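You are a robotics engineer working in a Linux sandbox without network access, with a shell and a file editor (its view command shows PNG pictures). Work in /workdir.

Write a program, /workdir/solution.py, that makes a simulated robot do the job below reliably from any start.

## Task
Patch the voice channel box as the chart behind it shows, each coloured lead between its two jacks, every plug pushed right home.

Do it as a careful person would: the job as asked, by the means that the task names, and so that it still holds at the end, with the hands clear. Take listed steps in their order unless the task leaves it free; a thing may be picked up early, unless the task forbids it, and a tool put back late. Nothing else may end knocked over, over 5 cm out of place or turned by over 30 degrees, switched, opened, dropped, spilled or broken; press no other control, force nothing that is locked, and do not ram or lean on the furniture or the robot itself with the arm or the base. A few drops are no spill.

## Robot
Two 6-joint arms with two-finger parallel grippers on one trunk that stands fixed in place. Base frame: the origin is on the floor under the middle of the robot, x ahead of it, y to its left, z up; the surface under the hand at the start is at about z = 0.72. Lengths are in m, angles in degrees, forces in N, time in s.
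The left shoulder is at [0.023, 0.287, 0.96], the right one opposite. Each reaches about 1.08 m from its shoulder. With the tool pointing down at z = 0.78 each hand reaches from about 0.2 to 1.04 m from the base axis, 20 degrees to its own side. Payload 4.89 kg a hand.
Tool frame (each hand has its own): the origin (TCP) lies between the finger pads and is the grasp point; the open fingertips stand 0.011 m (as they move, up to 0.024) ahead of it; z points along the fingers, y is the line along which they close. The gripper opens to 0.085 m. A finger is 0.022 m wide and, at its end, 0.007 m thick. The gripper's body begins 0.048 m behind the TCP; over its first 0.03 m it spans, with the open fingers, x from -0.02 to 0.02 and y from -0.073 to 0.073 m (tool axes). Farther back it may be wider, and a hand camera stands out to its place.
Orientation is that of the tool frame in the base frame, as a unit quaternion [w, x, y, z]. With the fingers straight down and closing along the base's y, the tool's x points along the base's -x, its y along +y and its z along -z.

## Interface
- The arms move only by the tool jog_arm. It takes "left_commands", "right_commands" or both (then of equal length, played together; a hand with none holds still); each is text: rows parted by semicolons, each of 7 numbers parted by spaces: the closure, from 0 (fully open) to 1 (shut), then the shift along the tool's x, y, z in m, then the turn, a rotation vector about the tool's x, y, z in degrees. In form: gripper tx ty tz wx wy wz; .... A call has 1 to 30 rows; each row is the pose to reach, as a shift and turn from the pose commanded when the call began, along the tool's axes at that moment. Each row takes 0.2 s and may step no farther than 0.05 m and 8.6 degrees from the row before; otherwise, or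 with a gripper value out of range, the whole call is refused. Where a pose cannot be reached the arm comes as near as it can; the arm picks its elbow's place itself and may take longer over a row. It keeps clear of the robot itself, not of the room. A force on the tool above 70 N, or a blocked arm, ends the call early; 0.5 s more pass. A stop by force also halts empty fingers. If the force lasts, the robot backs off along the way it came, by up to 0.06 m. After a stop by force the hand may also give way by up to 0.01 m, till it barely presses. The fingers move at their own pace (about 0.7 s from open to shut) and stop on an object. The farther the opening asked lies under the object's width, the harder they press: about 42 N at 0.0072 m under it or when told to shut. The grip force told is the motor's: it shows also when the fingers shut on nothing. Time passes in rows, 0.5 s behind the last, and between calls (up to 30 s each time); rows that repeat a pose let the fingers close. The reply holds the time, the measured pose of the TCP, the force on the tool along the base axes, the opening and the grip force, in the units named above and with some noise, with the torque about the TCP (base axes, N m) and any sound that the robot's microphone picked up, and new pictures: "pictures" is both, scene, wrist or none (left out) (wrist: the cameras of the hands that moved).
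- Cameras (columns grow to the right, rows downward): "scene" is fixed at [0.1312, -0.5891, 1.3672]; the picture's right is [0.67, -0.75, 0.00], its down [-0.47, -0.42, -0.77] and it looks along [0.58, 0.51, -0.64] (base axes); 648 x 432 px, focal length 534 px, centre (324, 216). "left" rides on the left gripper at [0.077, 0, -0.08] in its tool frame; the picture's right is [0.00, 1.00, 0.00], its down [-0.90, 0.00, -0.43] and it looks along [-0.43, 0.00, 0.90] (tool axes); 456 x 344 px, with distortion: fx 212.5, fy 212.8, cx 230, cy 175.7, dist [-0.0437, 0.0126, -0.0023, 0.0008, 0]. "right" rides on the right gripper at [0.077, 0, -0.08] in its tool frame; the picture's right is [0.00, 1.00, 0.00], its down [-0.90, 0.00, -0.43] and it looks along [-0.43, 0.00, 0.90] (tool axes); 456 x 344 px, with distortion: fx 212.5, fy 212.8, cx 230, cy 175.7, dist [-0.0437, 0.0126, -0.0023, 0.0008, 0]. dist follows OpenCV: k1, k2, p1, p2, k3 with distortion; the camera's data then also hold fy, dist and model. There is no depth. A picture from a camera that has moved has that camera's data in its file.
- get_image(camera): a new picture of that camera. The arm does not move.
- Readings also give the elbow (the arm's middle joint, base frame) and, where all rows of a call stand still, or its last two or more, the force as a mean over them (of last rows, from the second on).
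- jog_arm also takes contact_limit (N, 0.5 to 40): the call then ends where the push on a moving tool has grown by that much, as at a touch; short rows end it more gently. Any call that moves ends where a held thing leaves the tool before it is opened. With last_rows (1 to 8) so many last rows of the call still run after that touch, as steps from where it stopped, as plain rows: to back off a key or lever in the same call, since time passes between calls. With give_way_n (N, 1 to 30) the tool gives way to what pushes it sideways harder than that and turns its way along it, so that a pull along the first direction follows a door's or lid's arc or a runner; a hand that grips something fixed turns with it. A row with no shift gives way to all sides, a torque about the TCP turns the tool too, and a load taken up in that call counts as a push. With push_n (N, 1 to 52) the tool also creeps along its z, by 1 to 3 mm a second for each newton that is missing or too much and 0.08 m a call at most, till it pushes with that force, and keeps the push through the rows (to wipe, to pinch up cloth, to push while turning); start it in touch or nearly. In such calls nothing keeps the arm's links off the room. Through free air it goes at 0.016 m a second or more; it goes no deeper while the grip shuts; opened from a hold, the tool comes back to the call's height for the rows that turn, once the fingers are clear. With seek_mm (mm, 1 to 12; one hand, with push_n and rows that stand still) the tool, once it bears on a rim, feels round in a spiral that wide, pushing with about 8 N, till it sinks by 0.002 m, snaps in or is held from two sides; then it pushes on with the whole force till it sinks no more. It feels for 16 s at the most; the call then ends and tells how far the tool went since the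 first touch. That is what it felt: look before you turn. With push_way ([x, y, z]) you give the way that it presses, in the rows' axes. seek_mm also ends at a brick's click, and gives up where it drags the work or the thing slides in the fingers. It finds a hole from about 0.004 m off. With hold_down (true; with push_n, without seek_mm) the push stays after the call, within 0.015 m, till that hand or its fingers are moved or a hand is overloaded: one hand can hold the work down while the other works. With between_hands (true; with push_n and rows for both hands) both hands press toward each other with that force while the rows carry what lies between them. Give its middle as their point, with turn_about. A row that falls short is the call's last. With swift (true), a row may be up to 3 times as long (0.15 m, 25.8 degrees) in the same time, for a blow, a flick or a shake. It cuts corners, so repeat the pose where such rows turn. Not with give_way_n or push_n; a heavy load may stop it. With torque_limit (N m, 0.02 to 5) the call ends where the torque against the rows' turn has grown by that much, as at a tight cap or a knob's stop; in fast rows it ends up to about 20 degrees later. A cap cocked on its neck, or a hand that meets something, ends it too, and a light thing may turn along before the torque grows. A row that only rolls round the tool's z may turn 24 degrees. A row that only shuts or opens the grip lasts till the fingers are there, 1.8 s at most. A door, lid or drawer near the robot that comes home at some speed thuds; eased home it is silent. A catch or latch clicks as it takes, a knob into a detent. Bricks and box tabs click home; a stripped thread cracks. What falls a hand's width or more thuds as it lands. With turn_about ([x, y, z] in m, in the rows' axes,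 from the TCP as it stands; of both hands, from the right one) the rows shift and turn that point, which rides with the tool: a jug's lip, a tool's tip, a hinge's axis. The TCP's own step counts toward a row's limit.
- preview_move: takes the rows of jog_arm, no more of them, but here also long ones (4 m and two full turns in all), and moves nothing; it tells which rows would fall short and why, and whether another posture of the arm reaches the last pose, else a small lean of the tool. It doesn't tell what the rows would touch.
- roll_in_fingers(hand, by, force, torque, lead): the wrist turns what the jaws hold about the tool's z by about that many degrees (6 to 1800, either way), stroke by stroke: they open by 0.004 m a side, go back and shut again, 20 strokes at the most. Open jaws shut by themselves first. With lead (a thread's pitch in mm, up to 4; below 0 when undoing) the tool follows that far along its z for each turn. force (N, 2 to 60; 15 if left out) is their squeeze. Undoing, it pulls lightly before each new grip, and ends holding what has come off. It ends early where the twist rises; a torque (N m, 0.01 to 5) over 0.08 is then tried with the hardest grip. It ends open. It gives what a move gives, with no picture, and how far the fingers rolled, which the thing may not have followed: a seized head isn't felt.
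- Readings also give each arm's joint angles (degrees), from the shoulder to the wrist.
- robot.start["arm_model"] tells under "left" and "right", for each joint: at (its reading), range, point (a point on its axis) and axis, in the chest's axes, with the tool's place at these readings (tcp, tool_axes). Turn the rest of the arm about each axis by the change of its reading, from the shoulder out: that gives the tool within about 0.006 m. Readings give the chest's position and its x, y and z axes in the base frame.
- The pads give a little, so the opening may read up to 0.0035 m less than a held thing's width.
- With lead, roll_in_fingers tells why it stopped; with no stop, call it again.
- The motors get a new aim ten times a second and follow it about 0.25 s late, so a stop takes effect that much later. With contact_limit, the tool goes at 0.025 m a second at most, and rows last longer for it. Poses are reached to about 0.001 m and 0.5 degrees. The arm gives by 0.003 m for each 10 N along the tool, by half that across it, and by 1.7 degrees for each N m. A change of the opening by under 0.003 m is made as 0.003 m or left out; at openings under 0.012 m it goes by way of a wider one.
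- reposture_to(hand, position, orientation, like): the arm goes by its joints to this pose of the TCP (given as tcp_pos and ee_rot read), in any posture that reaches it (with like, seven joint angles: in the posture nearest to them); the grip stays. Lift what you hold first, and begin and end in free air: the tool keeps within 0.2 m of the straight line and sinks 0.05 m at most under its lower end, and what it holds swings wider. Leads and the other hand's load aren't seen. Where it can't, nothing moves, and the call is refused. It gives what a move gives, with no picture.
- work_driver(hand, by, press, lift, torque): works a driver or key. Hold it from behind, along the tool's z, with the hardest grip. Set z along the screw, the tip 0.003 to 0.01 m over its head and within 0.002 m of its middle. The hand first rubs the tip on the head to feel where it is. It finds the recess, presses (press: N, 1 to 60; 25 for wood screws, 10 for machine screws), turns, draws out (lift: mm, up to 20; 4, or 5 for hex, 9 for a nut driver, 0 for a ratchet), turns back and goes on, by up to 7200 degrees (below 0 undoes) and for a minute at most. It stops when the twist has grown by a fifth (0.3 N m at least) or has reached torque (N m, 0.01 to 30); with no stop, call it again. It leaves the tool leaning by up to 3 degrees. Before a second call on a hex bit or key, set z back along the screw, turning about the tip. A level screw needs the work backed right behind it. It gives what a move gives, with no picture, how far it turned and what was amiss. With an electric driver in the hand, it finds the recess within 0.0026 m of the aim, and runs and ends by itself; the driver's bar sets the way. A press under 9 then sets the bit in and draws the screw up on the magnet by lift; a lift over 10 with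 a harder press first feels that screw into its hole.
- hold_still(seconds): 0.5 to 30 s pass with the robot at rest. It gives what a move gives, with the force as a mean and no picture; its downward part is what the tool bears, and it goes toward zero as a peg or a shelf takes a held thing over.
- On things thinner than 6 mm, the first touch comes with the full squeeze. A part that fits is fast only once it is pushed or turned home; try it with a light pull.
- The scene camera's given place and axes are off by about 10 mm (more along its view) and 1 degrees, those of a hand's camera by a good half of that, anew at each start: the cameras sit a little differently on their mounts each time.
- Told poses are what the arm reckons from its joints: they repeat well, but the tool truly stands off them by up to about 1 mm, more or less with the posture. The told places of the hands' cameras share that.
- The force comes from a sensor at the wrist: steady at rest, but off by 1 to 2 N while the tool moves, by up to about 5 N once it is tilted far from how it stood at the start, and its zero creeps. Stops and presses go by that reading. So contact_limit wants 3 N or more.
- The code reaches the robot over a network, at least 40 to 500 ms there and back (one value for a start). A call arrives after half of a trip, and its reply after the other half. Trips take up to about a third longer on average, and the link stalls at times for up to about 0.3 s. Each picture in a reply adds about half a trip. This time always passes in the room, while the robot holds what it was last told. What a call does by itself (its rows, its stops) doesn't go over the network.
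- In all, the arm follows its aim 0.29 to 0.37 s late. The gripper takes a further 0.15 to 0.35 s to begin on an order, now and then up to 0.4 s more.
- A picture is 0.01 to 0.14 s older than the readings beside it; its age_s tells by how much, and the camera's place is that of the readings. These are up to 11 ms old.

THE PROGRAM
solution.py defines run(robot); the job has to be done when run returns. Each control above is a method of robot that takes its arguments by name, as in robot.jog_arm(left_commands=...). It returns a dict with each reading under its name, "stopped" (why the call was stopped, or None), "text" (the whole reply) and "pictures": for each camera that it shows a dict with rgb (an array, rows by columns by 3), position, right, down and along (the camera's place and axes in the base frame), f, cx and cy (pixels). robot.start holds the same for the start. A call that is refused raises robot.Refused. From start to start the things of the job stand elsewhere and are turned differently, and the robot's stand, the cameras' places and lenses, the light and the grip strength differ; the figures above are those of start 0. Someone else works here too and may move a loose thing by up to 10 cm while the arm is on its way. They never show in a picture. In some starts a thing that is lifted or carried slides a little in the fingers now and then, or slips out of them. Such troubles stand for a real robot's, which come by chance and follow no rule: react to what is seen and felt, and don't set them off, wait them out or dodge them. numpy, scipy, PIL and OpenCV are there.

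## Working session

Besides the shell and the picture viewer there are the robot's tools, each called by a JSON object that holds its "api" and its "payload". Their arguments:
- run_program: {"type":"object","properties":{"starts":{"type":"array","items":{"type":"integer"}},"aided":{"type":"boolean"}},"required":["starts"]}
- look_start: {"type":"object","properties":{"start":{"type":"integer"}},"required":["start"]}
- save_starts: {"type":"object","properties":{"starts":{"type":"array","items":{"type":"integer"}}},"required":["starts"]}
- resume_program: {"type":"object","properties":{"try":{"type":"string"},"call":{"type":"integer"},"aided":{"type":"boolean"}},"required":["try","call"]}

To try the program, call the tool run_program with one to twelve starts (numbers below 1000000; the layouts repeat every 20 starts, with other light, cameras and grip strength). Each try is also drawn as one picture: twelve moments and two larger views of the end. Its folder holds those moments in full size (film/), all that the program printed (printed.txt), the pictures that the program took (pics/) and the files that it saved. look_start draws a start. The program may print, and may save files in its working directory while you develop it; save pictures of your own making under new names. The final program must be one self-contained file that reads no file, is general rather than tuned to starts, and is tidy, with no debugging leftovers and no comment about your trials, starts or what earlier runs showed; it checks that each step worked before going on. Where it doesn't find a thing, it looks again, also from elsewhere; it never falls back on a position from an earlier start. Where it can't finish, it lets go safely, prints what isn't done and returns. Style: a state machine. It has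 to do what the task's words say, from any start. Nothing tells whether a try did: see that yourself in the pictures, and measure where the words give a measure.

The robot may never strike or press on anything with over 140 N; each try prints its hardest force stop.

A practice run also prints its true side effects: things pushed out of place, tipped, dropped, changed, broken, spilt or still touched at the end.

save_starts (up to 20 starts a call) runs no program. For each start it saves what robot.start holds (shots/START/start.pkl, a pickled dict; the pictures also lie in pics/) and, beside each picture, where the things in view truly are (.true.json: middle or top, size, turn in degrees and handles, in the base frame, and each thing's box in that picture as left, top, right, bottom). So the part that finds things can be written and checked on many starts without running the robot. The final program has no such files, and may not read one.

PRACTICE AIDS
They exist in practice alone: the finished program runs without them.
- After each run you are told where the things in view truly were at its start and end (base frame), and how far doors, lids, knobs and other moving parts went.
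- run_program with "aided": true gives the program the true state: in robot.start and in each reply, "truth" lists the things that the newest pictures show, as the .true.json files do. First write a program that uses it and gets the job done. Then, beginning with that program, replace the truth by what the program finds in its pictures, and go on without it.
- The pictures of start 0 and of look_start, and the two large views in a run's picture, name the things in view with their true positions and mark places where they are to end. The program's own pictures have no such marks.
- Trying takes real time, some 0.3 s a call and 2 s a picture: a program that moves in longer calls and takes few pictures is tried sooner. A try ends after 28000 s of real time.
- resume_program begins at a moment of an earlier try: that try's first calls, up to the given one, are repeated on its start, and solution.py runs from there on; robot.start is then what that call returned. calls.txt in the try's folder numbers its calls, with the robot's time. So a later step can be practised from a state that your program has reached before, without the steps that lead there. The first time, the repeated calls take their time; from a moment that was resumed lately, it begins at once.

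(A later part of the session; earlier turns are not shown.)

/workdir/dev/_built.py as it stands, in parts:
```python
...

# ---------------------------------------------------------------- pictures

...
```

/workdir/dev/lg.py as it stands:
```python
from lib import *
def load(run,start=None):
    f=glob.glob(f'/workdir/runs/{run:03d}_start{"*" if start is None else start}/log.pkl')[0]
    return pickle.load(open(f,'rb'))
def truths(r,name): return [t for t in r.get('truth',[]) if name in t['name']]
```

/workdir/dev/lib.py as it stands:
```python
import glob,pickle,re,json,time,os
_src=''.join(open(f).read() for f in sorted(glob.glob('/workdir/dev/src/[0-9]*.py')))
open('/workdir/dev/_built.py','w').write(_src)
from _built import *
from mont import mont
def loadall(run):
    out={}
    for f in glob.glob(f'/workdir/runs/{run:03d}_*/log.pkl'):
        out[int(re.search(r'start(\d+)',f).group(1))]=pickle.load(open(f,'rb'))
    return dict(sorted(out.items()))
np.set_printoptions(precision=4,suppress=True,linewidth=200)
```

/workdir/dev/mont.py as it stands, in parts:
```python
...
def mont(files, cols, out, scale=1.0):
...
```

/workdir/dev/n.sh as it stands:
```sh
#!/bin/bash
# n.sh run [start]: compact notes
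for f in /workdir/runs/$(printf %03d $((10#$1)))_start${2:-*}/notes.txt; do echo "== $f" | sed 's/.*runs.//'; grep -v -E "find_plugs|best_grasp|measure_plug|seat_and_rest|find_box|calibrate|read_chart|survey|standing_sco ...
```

{"api": "run_program", "payload": {"starts": [300,301,302,303,305,306,307,308,304,310,316,317], "aided": false}}

```text
start 300: the program ran to its end; ended at 1422 s after 591 calls; force stops 0; side effects: none; picture: runs/054_start300/film.png
truly, at the start (base frame, m): red jumper lead middle [0.598, 0.035, 0.723]; red jumper plug middle [0.481, 0.042, 0.727], turned -119.0 degrees; red jumper plug middle [0.498, 0.073, 0.727], turned -119.0 degrees; yellow jumper lead middle [0.602, -0.305, 0.723]; yellow jumper plug middle [0.491, -0.329, 0.727], turned -62.0 degrees; yellow jumper plug middle [0.508, -0.36, 0.727], turned -62.0 degrees; white jumper lead middle [0.772, 0.152, 0.723]; white jumper plug middle [0.657, 0.135, 0.727], turned -90.0 degrees; white jumper plug middle [0.657, 0.171, 0.727], turned -90.0 degrees; blue jumper lead middle [0.717, -0.383, 0.723]; blue jumper plug middle [0.605, -0.35, 0.727], turned -98.0 degrees; blue jumper plug middle [0.6, -0.386, 0.727], turned -98.0 degrees; low diffuser block middle [0.585, 0.275, 0.747], turned -87.0 degrees; hinge post middle [0.451, -0.627, 0.741], turned -90.0 degrees; low diffuser block middle [0.66, 0.275, 0.747], turned -88.0 degrees; bell dome middle [0.63, -0.635, 0.729], turned -90.0 degrees
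truly, at the end (base frame, m): red jumper lead middle [0.633, -0.027, 0.797]; red jumper plug middle [0.676, -0.033, 0.772], turned -78.0 degrees; red jumper plug middle [0.616, -0.103, 0.772], turned -127.0 degrees; yellow jumper lead middle [0.629, -0.159, 0.872]; yellow jumper plug middle [0.597, -0.183, 0.772], turned 77.0 degrees; yellow jumper plug middle [0.657, -0.113, 0.772], turned -113.0 degrees; white jumper lead middle [0.622, -0.19, 0.798]; white jumper plug middle [0.638, -0.193, 0.772], turned -132.0 degrees; white jumper plug middle [0.607, -0.143, 0.772], turned 56.0 degrees; blue jumper lead middle [0.643, -0.219, 0.804]; blue jumper plug middle [0.588, -0.223, 0.772], turned 77.0 degrees; blue jumper plug middle [0.648, -0.153, 0.772], turned -142.0 degrees; hinge post middle [0.451, -0.627, 0.741], turned -90.0 degrees; china door knob middle [0.37, -0.7, 0.733], turned -90.0 degrees; frame thumb nut middle [0.37, -0.765, 0.727], turned -90.0 degrees; door plinth middle [0.495, -0.795, 0.74], turned -90.0 degrees
home 8 t 1422 locate 9 stage 1 regrip 1

start 301: the program ran to its end; ended at 1722 s after 824 calls; force stops 0; side effects: none; picture: runs/054_start301/film.png
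truly, at the start (base frame, m): red jumper lead middle [0.692, 0.177, 0.723]; red jumper plug middle [0.574, 0.188, 0.727], turned -115.0 degrees; red jumper plug middle [0.59, 0.221, 0.727], turned -115.0 degrees; yellow jumper lead middle [0.668, -0.225, 0.723]; yellow jumper plug middle [0.561, -0.178, 0.727], turned -105.0 degrees; yellow jumper plug middle [0.552, -0.213, 0.727], turned -105.0 degrees; white jumper lead middle [0.875, 0.243, 0.723]; white jumper plug middle [0.769, 0.29, 0.727], turned -123.0 degrees; white jumper plug middle [0.789, 0.32, 0.727], turned -123.0 degrees; blue jumper lead middle [0.633, -0.118, 0.723]; blue jumper plug middle [0.527, -0.074, 0.727], turned -80.0 degrees; blue jumper plug middle [0.533, -0.109, 0.727], turned -80.0 degrees; tall diffuser block middle [0.785, 0.425, 0.772], turned -94.0 degrees; low diffuser block middle [0.71, 0.425, 0.747], turned -88.0 degrees; low diffuser block middle [0.635, 0.425, 0.747], turned -87.0 degrees; medium diffuser block middle [0.71, 0.5, 0.76], turned -87.0 degrees
truly, at the end (base frame, m): red jumper lead middle [0.685, 0.103, 0.801]; red jumper plug middle [0.712, 0.113, 0.772], turned -78.0 degrees; red jumper plug middle [0.682, 0.026, 0.772], turned -128.0 degrees; yellow jumper lead middle [0.732, -0.031, 0.801]; yellow jumper plug middle [0.693, -0.055, 0.772], turned 8.0 degrees; yellow jumper plug middle [0.724, 0.032, 0.772], turned -126.0 degrees; white jumper lead middle [0.708, -0.041, 0.802]; white jumper plug middle [0.735, -0.05, 0.772], turned -106.0 degrees; white jumper plug middle [0.688, -0.015, 0.772], turned 12.0 degrees; blue jumper lead middle [0.73, -0.063, 0.8]; blue jumper plug middle [0.729, -0.009, 0.772], turned -43.0 degrees; blue jumper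 plug middle [0.699, -0.096, 0.772], turned 95.0 degrees; china door knob middle [0.42, -0.55, 0.733], turned -90.0 degrees; frame thumb nut middle [0.42, -0.615, 0.727], turned -90.0 degrees; hinge post middle [0.501, -0.477, 0.741], turned -90.0 degrees; door plinth middle [0.545, -0.645, 0.74], turned -90.0 degrees
home 8 t 1722 locate 9 stage 1 regrip 9 sweep 3 reach_in 2 twist 1

start 302: the program ran to its end; ended at 4580 s after 2109 calls; force stops 0; side effects: none; picture: runs/054_start302/film.png
truly, at the start (base frame, m): red jumper lead middle [0.769, 0.211, 0.723]; red jumper plug middle [0.661, 0.216, 0.727], turned -124.0 degrees; red jumper plug middle [0.681, 0.245, 0.727], turned -124.0 degrees; yellow jumper lead middle [0.806, -0.269, 0.723]; yellow jumper plug middle [0.693, -0.294, 0.727], turned -68.0 degrees; yellow jumper plug middle [0.706, -0.328, 0.727], turned -68.0 degrees; white jumper lead middle [0.721, 0.297, 0.723]; white jumper plug middle [0.604, 0.304, 0.727], turned -102.0 degrees; white jumper plug middle [0.612, 0.339, 0.727], turned -102.0 degrees; blue jumper lead middle [0.564, -0.143, 0.723]; blue jumper plug middle [0.486, -0.056, 0.727], turned -129.0 degrees; blue jumper plug middle [0.464, -0.084, 0.727], turned -129.0 degrees; low diffuser block middle [0.585, 0.425, 0.747], turned -87.0 degrees; low diffuser block middle [0.66, 0.425, 0.747], turned -88.0 degrees; tall diffuser block middle [0.735, 0.425, 0.772], turned -94.0 degrees; short diffuser block middle [0.585, 0.5, 0.735], turned -94.0 degrees
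truly, at the end (base frame, m): red jumper lead middle [0.682, 0.093, 0.867]; red jumper plug middle [0.663, 0.051, 0.772], turned -9.0 degrees; red jumper plug middle [0.717, 0.125, 0.772], turned -77.0 degrees; yellow jumper lead middle [0.678, -0.018, 0.809]; yellow jumper plug middle [0.65, -0.03, 0.772], turned 80.0 degrees; yellow jumper plug middle [0.704, 0.044, 0.772], turned -151.0 degrees; white jumper lead middle [0.654, -0.034, 0.81]; white jumper plug middle [0.691, -0.037, 0.772], turned -114.0 degrees; white jumper plug middle [0.656, 0.01, 0.772], turned -56.0 degrees; blue jumper lead middle [0.666, -0.016, 0.792]; blue jumper plug middle [0.643, -0.071, 0.773], turned -113.0 degrees; blue jumper plug middle [0.698, 0.004, 0.772], turned -54.0 degrees; china door knob middle [0.37, -0.55, 0.733], turned -90.0 degrees; frame thumb nut middle [0.37, -0.615, 0.727], turned -90.0 degrees; hinge post middle [0.451, -0.477, 0.741], turned -90.0 degrees; door plinth middle [0.495, -0.645, 0.74], turned -90.0 degrees
home 8 t 4580 locate 12 regrip 47 stage 4 sweep 17 measure_box 1 reach_in 12 twist 6 back_out 1

start 303: the program ran to its end; ended at 2044 s after 735 calls; force stops 0; side effects: none; picture: runs/054_start303/film.png
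truly, at the start (base frame, m): red jumper lead middle [0.689, 0.175, 0.723]; red jumper plug middle [0.573, 0.16, 0.727], turned -91.0 degrees; red jumper plug middle [0.574, 0.196, 0.727], turned -91.0 degrees; yellow jumper lead middle [0.766, -0.402, 0.723]; yellow jumper plug middle [0.668, -0.339, 0.727], turned -113.0 degrees; yellow jumper plug middle [0.654, -0.372, 0.727], turned -113.0 degrees; white jumper lead middle [0.779, 0.306, 0.723]; white jumper plug middle [0.665, 0.281, 0.727], turned -87.0 degrees; white jumper plug middle [0.663, 0.317, 0.727], turned -87.0 degrees; blue jumper lead middle [0.633, -0.199, 0.723]; blue jumper plug middle [0.52, -0.206, 0.727], turned -50.0 degrees; blue jumper plug middle [0.543, -0.233, 0.727], turned -50.0 degrees; voice chain chart middle [0.909, -0.105, 0.853], turned -88.0 degrees; bell dome middle [0.63, -0.535, 0.729], turned -90.0 degrees; voice channel box middle [0.674, -0.048, 0.743], turned -85.0 degrees; locking pin middle [0.625, -0.61, 0.745], turned -90.0 degrees
truly, at the end (base frame, m): red jumper lead middle [0.628, 0.038, 0.868]; red jumper plug middle [0.633, -0.032, 0.772], turned 6.0 degrees; red jumper plug middle [0.667, 0.054, 0.772], turned -79.0 degrees; yellow jumper lead middle [0.683, -0.08, 0.816]; yellow jumper plug middle [0.64, -0.113, 0.772], turned 37.0 degrees; yellow jumper plug middle [0.675, -0.028, 0.772], turned -129.0 degrees; white jumper lead middle [0.651, -0.141, 0.842]; white jumper plug middle [0.682, -0.109, 0.772], turned -101.0 degrees; white jumper plug middle [0.637, -0.072, 0.772], turned 123.0 degrees; blue jumper lead middle [0.71, -0.117, 0.831]; blue jumper plug middle [0.678, -0.068, 0.772], turned -39.0 degrees; blue jumper plug middle [0.644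, -0.154, 0.772], turned -177.0 degrees; china door knob middle [0.37, -0.6, 0.733], turned -90.0 degrees; hinge post middle [0.451, -0.527, 0.741], turned -90.0 degrees; frame thumb nut middle [0.37, -0.665, 0.727], turned -90.0 degrees; door plinth middle [0.495, -0.695, 0.74], turned -90.0 degrees
home 8 t 2044 locate 13 stage 5

start 305: the program ran to its end; ended at 1817 s after 739 calls; force stops 0; side effects: none; picture: runs/054_start305/film.png
truly, at the start (base frame, m): red jumper lead middle [0.661, 0.218, 0.723]; red jumper plug middle [0.572, 0.155, 0.727], turned -51.0 degrees; red jumper plug middle [0.549, 0.183, 0.727], turned -51.0 degrees; yellow jumper lead middle [0.814, -0.395, 0.723]; yellow jumper plug middle [0.702, -0.365, 0.727], turned -96.0 degrees; yellow jumper plug middle [0.698, -0.401, 0.727], turned -96.0 degrees; white jumper lead middle [0.812, 0.297, 0.723]; white jumper plug middle [0.704, 0.256, 0.727], turned -78.0 degrees; white jumper plug middle [0.696, 0.291, 0.727], turned -78.0 degrees; blue jumper lead middle [0.624, -0.158, 0.724]; blue jumper plug middle [0.537, -0.101, 0.727], turned -75.0 degrees; blue jumper plug middle [0.546, -0.135, 0.727], turned -75.0 degrees; bell dome middle [0.68, -0.535, 0.729], turned -90.0 degrees; hinge post middle [0.501, -0.527, 0.741], turned -90.0 degrees; locking pin middle [0.675, -0.61, 0.745], turned -90.0 degrees; pin block middle [0.675, -0.61, 0.735], turned -90.0 degrees
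truly, at the end (base frame, m): red jumper lead middle [0.69, 0.058, 0.862]; red jumper plug middle [0.684, -0.011, 0.772], turned 127.0 degrees; red jumper plug middle [0.736, 0.064, 0.772], turned -82.0 degrees; yellow jumper lead middle [0.721, -0.071, 0.814]; yellow jumper plug middle [0.672, -0.092, 0.772], turned 16.0 degrees; yellow jumper plug middle [0.725, -0.017, 0.772], turned -143.0 degrees; white jumper lead middle [0.676, -0.121, 0.841]; white jumper plug middle [0.714, -0.098, 0.772], turned -115.0 degrees; white jumper plug middle [0.678, -0.052, 0.772], turned 126.0 degrees; blue jumper lead middle [0.733, -0.139, 0.803]; blue jumper plug middle [0.719, -0.057, 0.772], turned -58.0 degrees; blue jumper plug middle [0.666, -0.133, 0.772], turned -142.0 degrees; china door knob middle [0.42, -0.6, 0.733], turned -90.0 degrees; hinge post middle [0.501, -0.527, 0.741], turned -90.0 degrees; frame thumb nut middle [0.42, -0.665, 0.727], turned -90.0 degrees; door plinth middle [0.545, -0.695, 0.74], turned -90.0 degrees
home 8 t 1817 locate 13 stage 5

start 306: the program ran to its end; ended at 1847 s after 747 calls; force stops 0; side effects: none; picture: runs/054_start306/film.png
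truly, at the start (base frame, m): red jumper lead middle [0.6, 0.111, 0.725]; red jumper plug middle [0.505, 0.044, 0.727], turned -63.0 degrees; red jumper plug middle [0.489, 0.076, 0.727], turned -67.0 degrees; yellow jumper lead middle [0.713, -0.315, 0.723]; yellow jumper plug middle [0.607, -0.363, 0.727], turned -57.0 degrees; yellow jumper plug middle [0.626, -0.393, 0.727], turned -57.0 degrees; white jumper lead middle [0.651, 0.17, 0.726]; white jumper plug middle [0.539, 0.147, 0.727], turned -90.0 degrees; white jumper plug middle [0.535, 0.184, 0.727], turned -88.0 degrees; blue jumper lead middle [0.599, -0.183, 0.78]; blue jumper plug middle [0.525, -0.148, 0.727], turned -102.0 degrees; blue jumper plug middle [0.518, -0.183, 0.727], turned -102.0 degrees; tall diffuser block middle [0.685, 0.325, 0.772], turned -94.0 degrees; low diffuser block middle [0.61, 0.325, 0.747], turned -88.0 degrees; low diffuser block middle [0.535, 0.325, 0.747], turned -87.0 degrees; medium diffuser block middle [0.61, 0.4, 0.76], turned -87.0 degrees
truly, at the end (base frame, m): red jumper lead middle [0.659, -0.005, 0.87]; red jumper plug middle [0.65, -0.07, 0.772], turned 7.0 degrees; red jumper plug middle [0.705, 0.004, 0.772], turned -88.0 degrees; yellow jumper lead middle [0.651, -0.106, 0.803]; yellow jumper plug middle [0.692, -0.077, 0.772], turned -144.0 degrees; yellow jumper plug middle [0.637, -0.151, 0.772], turned 77.0 degrees; white jumper lead middle [0.659, -0.139, 0.874]; white jumper plug middle [0.643, -0.111, 0.772], turned 71.0 degrees; white jumper plug middle [0.678, -0.158, 0.772], turned -116.0 degrees; blue jumper lead middle [0.63, -0.125, 0.794]; blue jumper plug middle [0.63, -0.192, 0.772], turned -145.0 degrees; blue jumper plug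 middle [0.685, -0.118, 0.772], turned 174.0 degrees; hinge post middle [0.401, -0.577, 0.741], turned -90.0 degrees; china door knob middle [0.32, -0.65, 0.733], turned -90.0 degrees; locking pin middle [0.575, -0.66, 0.745], turned -90.0 degrees; door plinth middle [0.445, -0.745, 0.74], turned -90.0 degrees
home 8 t 1847 locate 13 stage 5 regrip 2

start 307: the program ran to its end; ended at 1531 s after 609 calls; force stops 0; side effects: none; picture: runs/054_start307/film.png
truly, at the start (base frame, m): red jumper lead middle [0.662, 0.051, 0.725]; red jumper plug middle [0.556, 0.019, 0.727], turned -111.0 degrees; red jumper plug middle [0.569, 0.052, 0.727], turned -111.0 degrees; yellow jumper lead middle [0.863, -0.422, 0.723]; yellow jumper plug middle [0.75, -0.394, 0.727], turned -95.0 degrees; yellow jumper plug middle [0.747, -0.43, 0.727], turned -95.0 degrees; white jumper lead middle [0.653, 0.105, 0.723]; white jumper plug middle [0.54, 0.135, 0.727], turned -125.0 degrees; white jumper plug middle [0.56, 0.165, 0.727], turned -125.0 degrees; blue jumper lead middle [0.741, -0.266, 0.723]; blue jumper plug middle [0.628, -0.3, 0.727], turned -56.0 degrees; blue jumper plug middle [0.648, -0.33, 0.727], turned -56.0 degrees; low diffuser block middle [0.635, 0.325, 0.747], turned -87.0 degrees; hinge post middle [0.501, -0.577, 0.741], turned -90.0 degrees; low diffuser block middle [0.71, 0.325, 0.747], turned -88.0 degrees; bell dome middle [0.68, -0.585, 0.729], turned -90.0 degrees
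truly, at the end (base frame, m): red jumper lead middle [0.718, 0.019, 0.796]; red jumper plug middle [0.767, 0.018, 0.772], turned -84.0 degrees; red jumper plug middle [0.712, -0.056, 0.772], turned -98.0 degrees; yellow jumper lead middle [0.738, -0.091, 0.813]; yellow jumper plug middle [0.698, -0.136, 0.772], turned 82.0 degrees; yellow jumper plug middle [0.753, -0.062, 0.772], turned -144.0 degrees; white jumper lead middle [0.74, -0.112, 0.803]; white jumper plug middle [0.704, -0.096, 0.772], turned 80.0 degrees; white jumper plug middle [0.739, -0.143, 0.772], turned -115.0 degrees; blue jumper lead middle [0.682, -0.164, 0.827]; blue jumper plug middle [0.691, -0.177, 0.772], turned 126.0 degrees; blue jumper plug middle [0.746, -0.103, 0.772], turned -105.0 degrees; china door knob middle [0.42, -0.65, 0.733], turned -90.0 degrees; hinge post middle [0.501, -0.577, 0.741], turned -90.0 degrees; frame thumb nut middle [0.42, -0.715, 0.727], turned -90.0 degrees; door plinth middle [0.545, -0.745, 0.74], turned -90.0 degrees
home 8 t 1531 locate 10 stage 2

start 308: the program ran to its end; ended at 1259 s after 540 calls; force stops 0; side effects: none; picture: runs/054_start308/film.png
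truly, at the start (base frame, m): red jumper lead middle [0.635, 0.079, 0.723]; red jumper plug middle [0.524, 0.058, 0.727], turned -112.0 degrees; red jumper plug middle [0.537, 0.092, 0.727], turned -112.0 degrees; yellow jumper lead middle [0.773, -0.357, 0.723]; yellow jumper plug middle [0.671, -0.301, 0.727], turned -110.0 degrees; yellow jumper plug middle [0.658, -0.335, 0.727], turned -110.0 degrees; white jumper lead middle [0.637, 0.206, 0.723]; white jumper plug middle [0.521, 0.209, 0.727], turned -100.0 degrees; white jumper plug middle [0.527, 0.244, 0.727], turned -100.0 degrees; blue jumper lead middle [0.666, -0.18, 0.723]; blue jumper plug middle [0.549, -0.173, 0.727], turned -67.0 degrees; blue jumper plug middle [0.563, -0.207, 0.727], turned -67.0 degrees; bell dome middle [0.68, -0.535, 0.729], turned -90.0 degrees; hinge post middle [0.501, -0.527, 0.741], turned -90.0 degrees; locking pin middle [0.675, -0.61, 0.745], turned -90.0 degrees; low diffuser block middle [0.635, 0.375, 0.747], turned -87.0 degrees
truly, at the end (base frame, m): red jumper lead middle [0.732, 0.069, 0.798]; red jumper plug middle [0.774, 0.072, 0.772], turned -79.0 degrees; red jumper plug middle [0.733, -0.01, 0.772], turned -91.0 degrees; yellow jumper lead middle [0.766, -0.051, 0.832]; yellow jumper plug middle [0.734, -0.092, 0.772], turned 25.0 degrees; yellow jumper plug middle [0.775, -0.01, 0.772], turned -133.0 degrees; white jumper lead middle [0.768, -0.08, 0.801]; white jumper plug middle [0.776, -0.092, 0.772], turned -105.0 degrees; white jumper plug middle [0.733, -0.051, 0.772], turned 136.0 degrees; blue jumper lead middle [0.795, -0.136, 0.823]; blue jumper plug middle [0.776, -0.051, 0.772], turned -128.0 degrees; blue jumper plug middle [0.735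, -0.133, 0.772], turned -126.0 degrees; china door knob middle [0.42, -0.6, 0.733], turned -90.0 degrees; hinge post middle [0.501, -0.527, 0.741], turned -90.0 degrees; frame thumb nut middle [0.42, -0.665, 0.727], turned -90.0 degrees; door plinth middle [0.545, -0.695, 0.74], turned -90.0 degrees
home 8 t 1259 locate 9 stage 1

start 304: the program ran to its end; ended at 1621 s after 685 calls; force stops 0; side effects: none; picture: runs/054_start304/film.png
truly, at the start (base frame, m): red jumper lead middle [0.61, 0.143, 0.723]; red jumper plug middle [0.52, 0.071, 0.727], turned -59.0 degrees; red jumper plug middle [0.501, 0.1, 0.727], turned -63.0 degrees; yellow jumper lead middle [0.839, -0.29, 0.723]; yellow jumper plug middle [0.723, -0.283, 0.727], turned -85.0 degrees; yellow jumper plug middle [0.727, -0.318, 0.727], turned -85.0 degrees; white jumper lead middle [0.634, 0.233, 0.734]; white jumper plug middle [0.532, 0.183, 0.727], turned 139.0 degrees; white jumper plug middle [0.519, 0.217, 0.727], turned -73.0 degrees; blue jumper lead middle [0.596, -0.162, 0.723]; blue jumper plug middle [0.513, -0.082, 0.727], turned -102.0 degrees; blue jumper plug middle [0.506, -0.118, 0.727], turned -102.0 degrees; tall diffuser block middle [0.735, 0.375, 0.772], turned -94.0 degrees; low diffuser block middle [0.66, 0.375, 0.747], turned -88.0 degrees; medium diffuser block middle [0.735, 0.45, 0.76], turned -88.0 degrees; medium diffuser block middle [0.66, 0.45, 0.76], turned -87.0 degrees
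truly, at the end (base frame, m): red jumper lead middle [0.635, 0.03, 0.876]; red jumper plug middle [0.636, -0.026, 0.772], turned 46.0 degrees; red jumper plug middle [0.675, 0.058, 0.772], turned -82.0 degrees; yellow jumper lead middle [0.685, -0.076, 0.806]; yellow jumper plug middle [0.639, -0.108, 0.772], turned 35.0 degrees; yellow jumper plug middle [0.678, -0.024, 0.772], turned -131.0 degrees; white jumper lead middle [0.675, -0.101, 0.806]; white jumper plug middle [0.681, -0.106, 0.772], turned 158.0 degrees; white jumper plug middle [0.638, -0.067, 0.772], turned 140.0 degrees; blue jumper lead middle [0.69, -0.146, 0.859]; blue jumper plug middle [0.68, -0.065, 0.772], turned -47.0 degrees; blue jumper plug middle [0.641, -0.149, 0.772], turned -85.0 degrees; china door knob middle [0.37, -0.6, 0.733], turned -90.0 degrees; hinge post middle [0.451, -0.527, 0.741], turned -90.0 degrees; frame thumb nut middle [0.37, -0.665, 0.727], turned -90.0 degrees; door plinth middle [0.495, -0.695, 0.74], turned -90.0 degrees
home 8 t 1621 locate 12 put_down 1 measure_box 1 stage 3

start 310: the program ran to its end; ended at 2248 s after 930 calls; force stops 0; side effects: none; picture: runs/054_start310/film.png
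truly, at the start (base frame, m): red jumper lead middle [0.771, 0.202, 0.723]; red jumper plug middle [0.657, 0.175, 0.727], turned -86.0 degrees; red jumper plug middle [0.655, 0.211, 0.727], turned -86.0 degrees; yellow jumper lead middle [0.839, -0.295, 0.723]; yellow jumper plug middle [0.738, -0.24, 0.727], turned -88.0 degrees; yellow jumper plug middle [0.739, -0.276, 0.727], turned -88.0 degrees; white jumper lead middle [0.764, 0.306, 0.723]; white jumper plug middle [0.656, 0.262, 0.727], turned -77.0 degrees; white jumper plug middle [0.648, 0.297, 0.727], turned -77.0 degrees; blue jumper lead middle [0.616, -0.279, 0.723]; blue jumper plug middle [0.54, -0.191, 0.727], turned -130.0 degrees; blue jumper plug middle [0.517, -0.218, 0.727], turned -130.0 degrees; tall diffuser block middle [0.785, 0.375, 0.772], turned -94.0 degrees; low diffuser block middle [0.635, 0.375, 0.747], turned -87.0 degrees; low diffuser block middle [0.71, 0.375, 0.747], turned -88.0 degrees; medium diffuser block middle [0.71, 0.45, 0.76], turned -87.0 degrees
truly, at the end (base frame, m): red jumper lead middle [0.689, 0.054, 0.857]; red jumper plug middle [0.694, -0.023, 0.772], turned 96.0 degrees; red jumper plug middle [0.727, 0.063, 0.772], turned -79.0 degrees; yellow jumper lead middle [0.733, -0.097, 0.84]; yellow jumper plug middle [0.703, -0.104, 0.772], turned -175.0 degrees; yellow jumper plug middle [0.736, -0.018, 0.772], turned -104.0 degrees; white jumper lead middle [0.733, -0.049, 0.802]; white jumper plug middle [0.745, -0.1, 0.772], turned -54.0 degrees; white jumper plug middle [0.699, -0.064, 0.772], turned -84.0 degrees; blue jumper lead middle [0.765, -0.117, 0.806]; blue jumper plug middle [0.741, -0.059, 0.772], turned -123.0 degrees; blue jumper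 plug middle [0.707, -0.145, 0.772], turned 31.0 degrees; china door knob middle [0.42, -0.6, 0.733], turned -90.0 degrees; hinge post middle [0.501, -0.527, 0.741], turned -90.0 degrees; frame thumb nut middle [0.42, -0.665, 0.727], turned -90.0 degrees; door plinth middle [0.545, -0.695, 0.74], turned -90.0 degrees
home 8 t 2248 locate 18 stage 8 measure_box 1 back_out 1

start 316: the program ran to its end; ended at 2313 s after 946 calls; force stops 0; side effects: none; picture: runs/054_start316/film.png
truly, at the start (base frame, m): red jumper lead middle [0.686, 0.248, 0.723]; red jumper plug middle [0.569, 0.25, 0.727], turned -115.0 degrees; red jumper plug middle [0.584, 0.283, 0.727], turned -115.0 degrees; yellow jumper lead middle [0.65, -0.114, 0.723]; yellow jumper plug middle [0.542, -0.089, 0.727], turned -66.0 degrees; yellow jumper plug middle [0.557, -0.122, 0.727], turned -66.0 degrees; white jumper lead middle [0.832, 0.446, 0.723]; white jumper plug middle [0.738, 0.378, 0.727], turned -63.0 degrees; white jumper plug middle [0.721, 0.41, 0.727], turned -63.0 degrees; blue jumper lead middle [0.84, -0.129, 0.723]; blue jumper plug middle [0.741, -0.095, 0.727], turned -91.0 degrees; blue jumper plug middle [0.741, -0.131, 0.727], turned -91.0 degrees; low diffuser block middle [0.635, 0.475, 0.747], turned -87.0 degrees; low diffuser block middle [0.71, 0.475, 0.747], turned -88.0 degrees; tall diffuser block middle [0.785, 0.475, 0.772], turned -94.0 degrees; medium diffuser block middle [0.71, 0.55, 0.76], turned -87.0 degrees
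truly, at the end (base frame, m): red jumper lead middle [0.747, 0.187, 0.798]; red jumper plug middle [0.789, 0.183, 0.772], turned -71.0 degrees; red jumper plug middle [0.732, 0.11, 0.772], turned -129.0 degrees; yellow jumper lead middle [0.746, 0.07, 0.881]; yellow jumper plug middle [0.718, 0.029, 0.772], turned 80.0 degrees; yellow jumper plug middle [0.774, 0.103, 0.772], turned -62.0 degrees; white jumper lead middle [0.729, 0.007, 0.792]; white jumper plug middle [0.759, 0.022, 0.772], turned -125.0 degrees; white jumper plug middle [0.725, 0.07, 0.772], turned 79.0 degrees; blue jumper lead middle [0.726, 0.048, 0.792]; blue jumper plug middle [0.71, -0.011, 0.772], turned 152.0 degrees; blue jumper plug middle [0.766, 0.062, 0.772], turned 36.0 degrees; china door knob middle [0.42, -0.5, 0.733], turned -90.0 degrees; frame thumb nut middle [0.42, -0.565, 0.727], turned -90.0 degrees; door plinth middle [0.545, -0.595, 0.74], turned -90.0 degrees; hinge post middle [0.501, -0.427, 0.741], turned -90.0 degrees
home 8 t 2313 locate 11 stage 3 regrip 10 sweep 4 reach_in 2 twist 1

start 317: the program ran to its end; ended at 1959 s after 773 calls; force stops 0; side effects: none; picture: runs/054_start317/film.png
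truly, at the start (base frame, m): red jumper lead middle [0.838, 0.238, 0.724]; red jumper plug middle [0.749, 0.164, 0.727], turned -60.0 degrees; red jumper plug middle [0.729, 0.196, 0.727], turned -60.0 degrees; yellow jumper lead middle [0.835, -0.375, 0.723]; yellow jumper plug middle [0.726, -0.333, 0.727], turned -102.0 degrees; yellow jumper plug middle [0.719, -0.369, 0.727], turned -102.0 degrees; white jumper lead middle [0.739, 0.238, 0.723]; white jumper plug middle [0.627, 0.207, 0.727], turned -83.0 degrees; white jumper plug middle [0.623, 0.243, 0.727], turned -83.0 degrees; blue jumper lead middle [0.639, -0.168, 0.723]; blue jumper plug middle [0.526, -0.167, 0.727], turned -56.0 degrees; blue jumper plug middle [0.546, -0.197, 0.727], turned -56.0 degrees; low diffuser block middle [0.635, 0.375, 0.747], turned -87.0 degrees; low diffuser block middle [0.71, 0.375, 0.747], turned -88.0 degrees; tall diffuser block middle [0.785, 0.375, 0.772], turned -94.0 degrees; medium diffuser block middle [0.71, 0.45, 0.76], turned -87.0 degrees
truly, at the end (base frame, m): red jumper lead middle [0.727, 0.06, 0.864]; red jumper plug middle [0.717, -0.007, 0.772], turned 30.0 degrees; red jumper plug middle [0.779, 0.061, 0.772], turned -90.0 degrees; yellow jumper lead middle [0.748, -0.071, 0.807]; yellow jumper plug middle [0.695, -0.086, 0.772], turned 21.0 degrees; yellow jumper plug middle [0.758, -0.018, 0.772], turned -149.0 degrees; white jumper lead middle [0.696, -0.115, 0.842]; white jumper plug middle [0.736, -0.097, 0.772], turned -120.0 degrees; white jumper plug middle [0.706, -0.047, 0.772], turned 120.0 degrees; blue jumper lead middle [0.715, -0.07, 0.792]; blue jumper plug middle [0.747, -0.058, 0.772], turned -65.0 degrees; blue jumper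 plug middle [0.685, -0.126, 0.772], turned 76.0 degrees; china door knob middle [0.42, -0.6, 0.733], turned -90.0 degrees; hinge post middle [0.501, -0.527, 0.741], turned -90.0 degrees; frame thumb nut middle [0.42, -0.665, 0.727], turned -90.0 degrees; door plinth middle [0.545, -0.695, 0.74], turned -90.0 degrees
home 8 t 1959 locate 13 regrip 2 sweep 1 stage 5
```

```bash
cd /workdir/dev; ./n.sh 054 302 | grep -vE "fold|grip_standing|\] regrip|! push|\] enter|! sweep|cord_cover (blue|yellow|red|white) 0.0[02]0" | cut -c1-130 | awk '{ if ($2=="steps") { n=NF; printf "%s steps … %s %s %s %s %s\n",$1,$(n-4),$(n-3),$(n-2),$(n-1),$n } else print }' | tr '\n' '|' | sed 's/ *|/|/g' | cut -c1-7000
```

```text
054_start302/notes.txt|[34] locate blue O3|[57] carry blue O3|[65] line_up blue O3|[70] push blue O3|[83] steps … 26:9 28:9S 29:13S -> release|[83] release blue O3|[90] locate blue I5|[112] carry blue I5|[115] line_up blue I5|[120] push blue I5|[133] steps … 26:9 28:9S 30:14S -> release|[133] release blue I5|[140] locate white O4|[165] carry white O4|[174] line_up white O4|[179] push white O4|[199] steps … 32:21 32:24 33:27 -> regrip|[203] push white O4|[208] steps … 26:8 28:9S 28:15S -> release|[208] release white O4|[215] locate white I3|[245] stage white I3|[250] ! stage right [0.5391, -0.0129, 1.1194] F [-1.3, -0.2, -1.6] o132 lim 3.5 r26 contact|[257] let_go white I3|[264] locate white I3|[289] carry white I3|[291] line_up white I3|[295] missed [0.5 0. 0. ]|[298] missed [-2.5 0. 0.7]|[301] missed [4.5 0. 0.2]|[304] missed [-5.5 0. 1.8]|[308] push white I3|[327] steps … 30:23 31:24 32:26 -> regrip|[331] push white I3|[342] steps … 29:24 32:24 32:27 -> regrip|[345] clear_jack white I3|[346] sweep white I3|[348] cord_cover blue 0.425|[362] push white I3|[378] steps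 … 30:12 32:12S 33:20S -> release|[378] release white I3|[385] measure_box yellow O2|[390] locate yellow O2|[413] stage yellow O2|[423] let_go yellow O2|[431] locate yellow O2|[457] carry yellow O2|[465] line_up yellow O2|[470] push yellow O2|[484] steps … 28:10 29:10S 30:16S -> release|[484] release yellow O2|[491] locate yellow I4|[514] carry yellow I4|[516] line_up yellow I4|[521] push yellow I4|[538] steps … 27:21 27:24 28:27 -> regrip|[542] push yellow I4|[551] steps … 27:23 28:25 28:27 -> regrip|[554] clear_jack yellow I4|[555] sweep yellow I4|[571] push yellow I4|[587] steps … 27:17 27:21 29:22S -> regrip|[591] push yellow I4|[601] steps … 28:22 28:25 28:28 -> regrip|[604] clear_jack yellow I4|[605] ! clear_jack left [0.6313, -0.0281, 0.8357] F [-0.4, -2.1, -2.2] o132 lim 18 pop|[605] sweep yellow I4|[621] push yellow I4|[636] steps … 30:10 32:10S 32:16S -> release|[636] release yellow I4|[643] locate red O0|[669] stage red O0|[678] let_go red O0|[685] locate red O0|[712] carry red O0|[720] line_up red O0|[725] push red O0|[740] steps … 28:11 30:12S 30:20S -> release|[740] release red O0|[747] locate red I2|[774] carry red I2|[777] line_up red I2|[781] missed [ 0.5 0. -1.5]|[785] push red I2|[801] steps … 26:21 26:25 27:26 -> regrip|[805] push red I2|[814] steps … 29:22 29:24 29:28 -> regrip|[817] clear_jack red I2|[818] sweep red I2|[834] push red I2|[850] steps … 27:21 27:24 28:27 -> regrip|[854] push red I2|[863] steps … 27:20 28:24 29:26S -> regrip|[866] clear_jack red I2|[867] ! clear_jack left [0.6438, 0.0525, 0.8358] F [0.2, -2.7, -1.4] o132 lim 18 pop|[867] sweep red I2|[869] cord_cover blue 0.031|[883] push red I2|[900] steps … 28:22 28:25 30:25S -> regrip|[904] push red I2|[913] steps … 28:20 28:23 29:27 -> regrip|[916] make_way red I2|[921] reach_in blue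 I5|[927] twist blue I5|[960] release blue I5|[967] reach_in red I2|[975] push red I2|[986] steps … 28:21 28:25 29:26 -> regrip|[990] push red I2|[998] steps … 26:18 27:22 27:26 -> regrip|[1001] clear_jack red I2|[1002] ! clear_jack left [0.6433, 0.0519, 0.836] F [0.4, -2.7, -1.0] o132 lim 18 pop|[1002] sweep red I2|[1004] cord_cover blue 0.171|[1018] push red I2|[1034] steps … 28:18 28:22 28:25 -> regrip|[1038] push red I2|[1047] steps … 28:20 28:24 30:26S -> regrip|[1050] clear_jack red I2|[1051] ! clear_jack left [0.6439, 0.0529, 0.8362] F [0.1, -3.2, -1.0] o132 lim 18 pop|[1051] sweep red I2|[1053] cord_cover blue 0.114|[1067] push red I2|[1084] steps … 28:22 28:25 29:26S -> regrip|[1088] push red I2|[1097] steps … 29:20 29:24 29:27 -> regrip|[1100] make_way red I2|[1105] reach_in blue I5|[1111] twist blue I5|[1144] release blue I5|[1151] reach_in red I2|[1159] push red I2|[1170] steps … 28:21 28:25 29:28 -> regrip|[1174] push red I2|[1183] steps … 28:20 28:24 29:27 -> regrip|[1186] clear_jack red I2|[1187] ! clear_jack left [0.6436, 0.053, 0.8354] F [-0.1, -3.2, -1.5] o132 lim 18 pop|[1187] sweep red I2|[1189] cord_cover blue 0.088|[1203] push red I2|[1219] steps … 28:19 28:22 28:25 -> regrip|[1223] push red I2|[1232] steps … 28:21 28:25 29:28 -> regrip|[1235] clear_jack red I2|[1236] sweep red I2|[1238] cord_cover blue 0.062|[1252] push red I2|[1270] steps … 30:21 31:24 31:27 -> regrip|[1274] push red I2|[1282] steps … 27:20 27:22 27:26 -> regrip|[1285] make_way red I2|[1290] reach_in blue I5|[1296] twist blue I5|[1329] release blue I5|[1336] reach_in red I2|[1344] push red I2|[1354] steps … 26:20 26:25 27:27 -> regrip|[1358] push red I2|[1366] steps … 26:18 27:22 27:26 -> regrip|[1369] clear_jack red I2|[1370] sweep red I2|[1372] cord_cover blue 0.119|[1386] push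 red I2|[1402] steps … 28:18 28:22 28:25 -> regrip|[1406] push red I2|[1415] steps … 27:22 27:25 28:28 -> regrip|[1418] clear_jack red I2|[1419] sweep red I2|[1421] cord_cover blue 0.166|[1435] push red I2|[1452] steps … 29:20 29:24 29:28 -> regrip|[1456] push red I2|[1465] steps … 29:20 29:25 29:28 -> regrip|[1468] make_way red I2|[1473] reach_in blue I5|[1479] twist blue I5|[1512] release blue I5|[1519] reach_in red I2|[1527] push red I2|[1538] steps … 28:21 29:25 30:26S -> regrip|[1542] push red I2|[1552] steps … 29:25 30:25 30:28 -> regrip|[1555] clear_jack red I2|[1556] ! clear_jack left [0.6439, 0.0529, 0.8349] F [0.0, -3.6, -0.7] o132 lim 18 pop|[1556] sweep red I2|[1558] cord_cover blue 0.140|[1572] push red I2|[1588] steps … 28:17 28:22 28:25 -> regrip|[1592] push red I2|[1601] steps … 27:21 28:25 30:26S -> regrip|[1604] clear_jack red I2|[1605] ! clear_jack left [0.6435, 0.053, 0.8359] F [0.1, -3.6, -0.7] o137 lim 18 pop|[1605] sweep red I2|[1607] cord_cover blue 0.150|[1621] push red I2|[1639] steps … 31:20 31:24 32:24S -> regrip|[1643] push red I2|[1652] steps … 28:21 28:24 30:26 -> regrip|[1655] make_way red I2|[1660] reach_in blue I5|[1666] twist blue I5|[1699] release blue I5|[1706] reach_in red I2|[1714] push red I2|[1725] steps … 28:22 28:24 28:28 -> regrip|[1729] push red I2|[1739] steps … 27:25 30:24 30:27 -> regrip|[1742] clear_jack red I2|[1743] ! clear_jack left [0.6441, 0.0532, 0.8359] F [-0.5, -3.5, -1.4] o132 lim 18 pop|[1743] sweep red I2|[1745] cord_cover blue 0.119|[1758] missed [0.5 0. 2.3]|[1761] missed [-1. 0. 2.6]|[1764] missed [1.5 0. 1.9]|[1767] missed [-3.5 0. 2. ]|[1770] missed [5.5 0. 0.8]|[1773] missed [-1. -1.5 0.4]|[1776] missed [-0.5 2. 0.8]|[1779] missed [-6.5 0. 2.4]|[1781] back_out red I2|[1783] stage red I2|[1788] ! stage left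 [0.5493, 0.1514, 1.0975] F [2.0, -3.3, -1.4] o132 lim 3.5 r24 contact|[1795] let_go red I2|[1803] locate red I2|[1825] carry red I2|[1827] line_up red I2|[1832] push red I2|[1849] steps … 28:21 29:24 31:24S -> regrip|[1853] push red I2|[1860] steps … 26:17 26:21 26:26 -> regrip|[1863] clear_jack red I2|[1864] ! clear_jack left [0.644, 0.0527, 0.8365] F [-0.1, -3.8, -0.9] o132 lim 18 pop|[1864] sweep red I2|[1866] cord_cover blue 0.073|[1880] push red I2|[1896] steps … 28:16 28:21 28:25 -> regrip|[1900] push 
```

```bash
cd /workdir/dev; cat > x5.py <<'E'
from lg import *
import sys
st,log=load(54,302)
ims=[]
for n,tag,h,r in log:
    if 'ctx' in r and (tag=='sweep' and n>800 or (tag=='inspect')):
        i=np.ascontiguousarray(np.asarray(r['pictures'][h]['rgb'])[::-1,::-1,::-1]); i=i[90:290,100:400].copy() if tag=='sweep' else i[60:260,80:380].copy()
        i=cv2.resize(i,None,fx=1.35,fy=1.35,interpolation=cv2.INTER_CUBIC); cv2.putText(i,f'{n} {tag[:6]}',(3,14),0,0.5,(0,255,255),1); ims.append(i)
print(len(ims))
mont(ims,4,'z.png',1.0)
E
rm -f z.png; python x5.py; ./n.sh 054 302 | tail -32 | grep -vE "grip_standing|\] regrip" | cut -c1-130
```

```text
17
[1965] make_way red I2 
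[1970] reach_in white I3 
[1976] twist white I3 
[2019] release white I3 
[2026] reach_in red I2 
[2034] push red I2 
[2047] steps 22:4 22:8 23:10 25:10 27:11 28:11 31:10 31:14 31:18 31:22 31:25 31:29 -> regrip
[2051] push red I2 
[2059] steps 25:4 25:8 25:13 25:16 25:20 25:23 26:26 -> regrip
[2062] clear_jack red I2 
[2063] ! clear_jack left [0.6442, 0.0527, 0.8371] F [-0.1, -3.9, -0.3] o132 lim 18 pop 
[2063] sweep red I2 
[2065] cord_cover blue 0.041
[2065] cord_cover white 0.020
[2065] cord_cover yellow 0.000
[2065] cord_cover red 0.000
[2067] ! sweep left [0.6422, 0.0465, 0.8316] F [0.5, -3.6, 0.8] o132 lim 4 r7 contact
[2069] ! sweep left [0.6787, 0.0776, 0.832] F [-0.1, -3.6, 0.0] o132 lim 4 r17 contact
[2075] ! sweep left [0.6501, 0.0439, 0.8346] F [0.0, -4.0, 4.5] o132 lim 4 r5 contact
[2076] enter red I2 
[2079] push red I2 
[2091] ! push left [0.6433, 0.0534, 0.8021] F [-0.3, -2.9, 9.3] o132 lim None snap 
[2093] steps 10:4 11:6 14:4 16:4 17:6 18:9 19:12 20:15 24:11 26:10 27:11 29:10S 30:17S -> release
[2093] release red I2 
[2097] inspect red I2 
[2108] finish red I2 
```

View /workdir/dev/z.png

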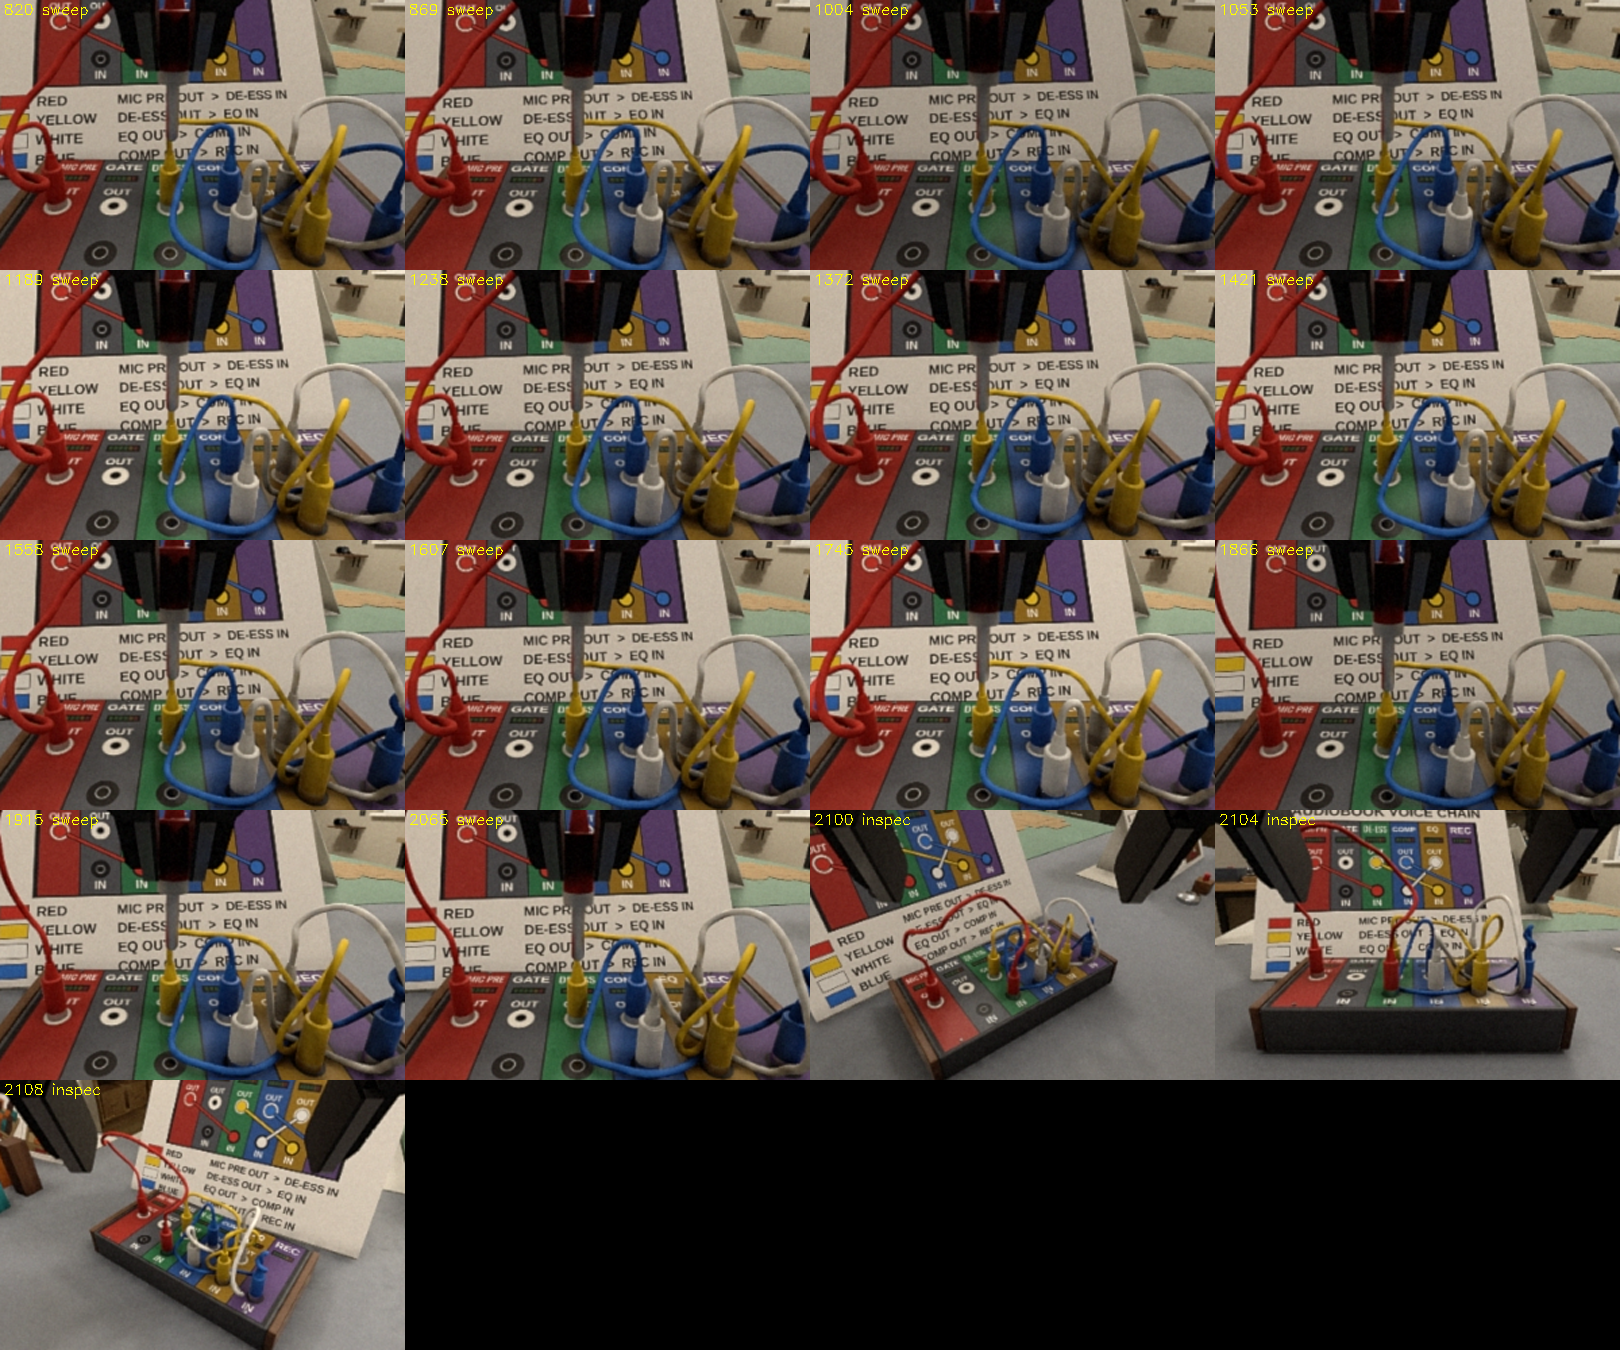

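```bash
cd /workdir/dev; cat > x5.py <<'E'
from lg import *
import re,glob
for f in sorted(glob.glob('/workdir/runs/04[0-8]*/log.pkl')):
    try: st,log=pickle.load(open(f,'rb'))
    except Exception as e: continue
    ctx=None
    for k,(n,tag,h,r) in enumerate(log):
        if 'ctx' in r: ctx=r['ctx']
        if tag=='push' and 'snap' in str(r.get('heard','')) and 'truth' in r and ctx:
            F=r.get(h+'_mean force',r[h+'_force'])[2]
            if F<16: continue
            p=np.array(r[h+'_tcp_pos']); out=[]
            for e in log[k:k+14]:
                T=[t for t in e[3].get('truth',[]) if t['name']==ctx['colour']+' jumper plug']
                if T:
                    t=min(T,key=lambda t:np.linalg.norm(np.array(t['centre'])-p)); out.append(f"{e[1][:2]}{round((t['centre'][2]-0.772)*1e3)}")
            print(f.split('/')[3],n,ctx['colour'],F,' '.join(out))
E
python x5.py
```

```text
047_start10 1634 red 22.05 pu1 pu1 re1 re1 gr1 pu1 pu1 pu1 pu0 pu0 pu0 pu0 pu0 pu-1
048_start104 991 red 21.85 pu0 pu0 re0 re0 gr0 pu0 pu0 pu0 pu0 pu0 pu-1 pu-1 pu-1 pu0
048_start110 652 yellow 16.31 pu0 pu0 pu0 re0 re0 re0 re0 ch0 ch0 ch0 ch0 lo0 lo0 lo0
048_start16 678 yellow 17.23 
048_start16 730 yellow 22.0 pu0 pu0 re0 re0 gr0
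048_start16 1013 yellow 27.76 pu0 pu0 re0 re0 gr0 cl34 sw99 sw99 sw32 sw29 sw30 sw32 sw31 sw31
```

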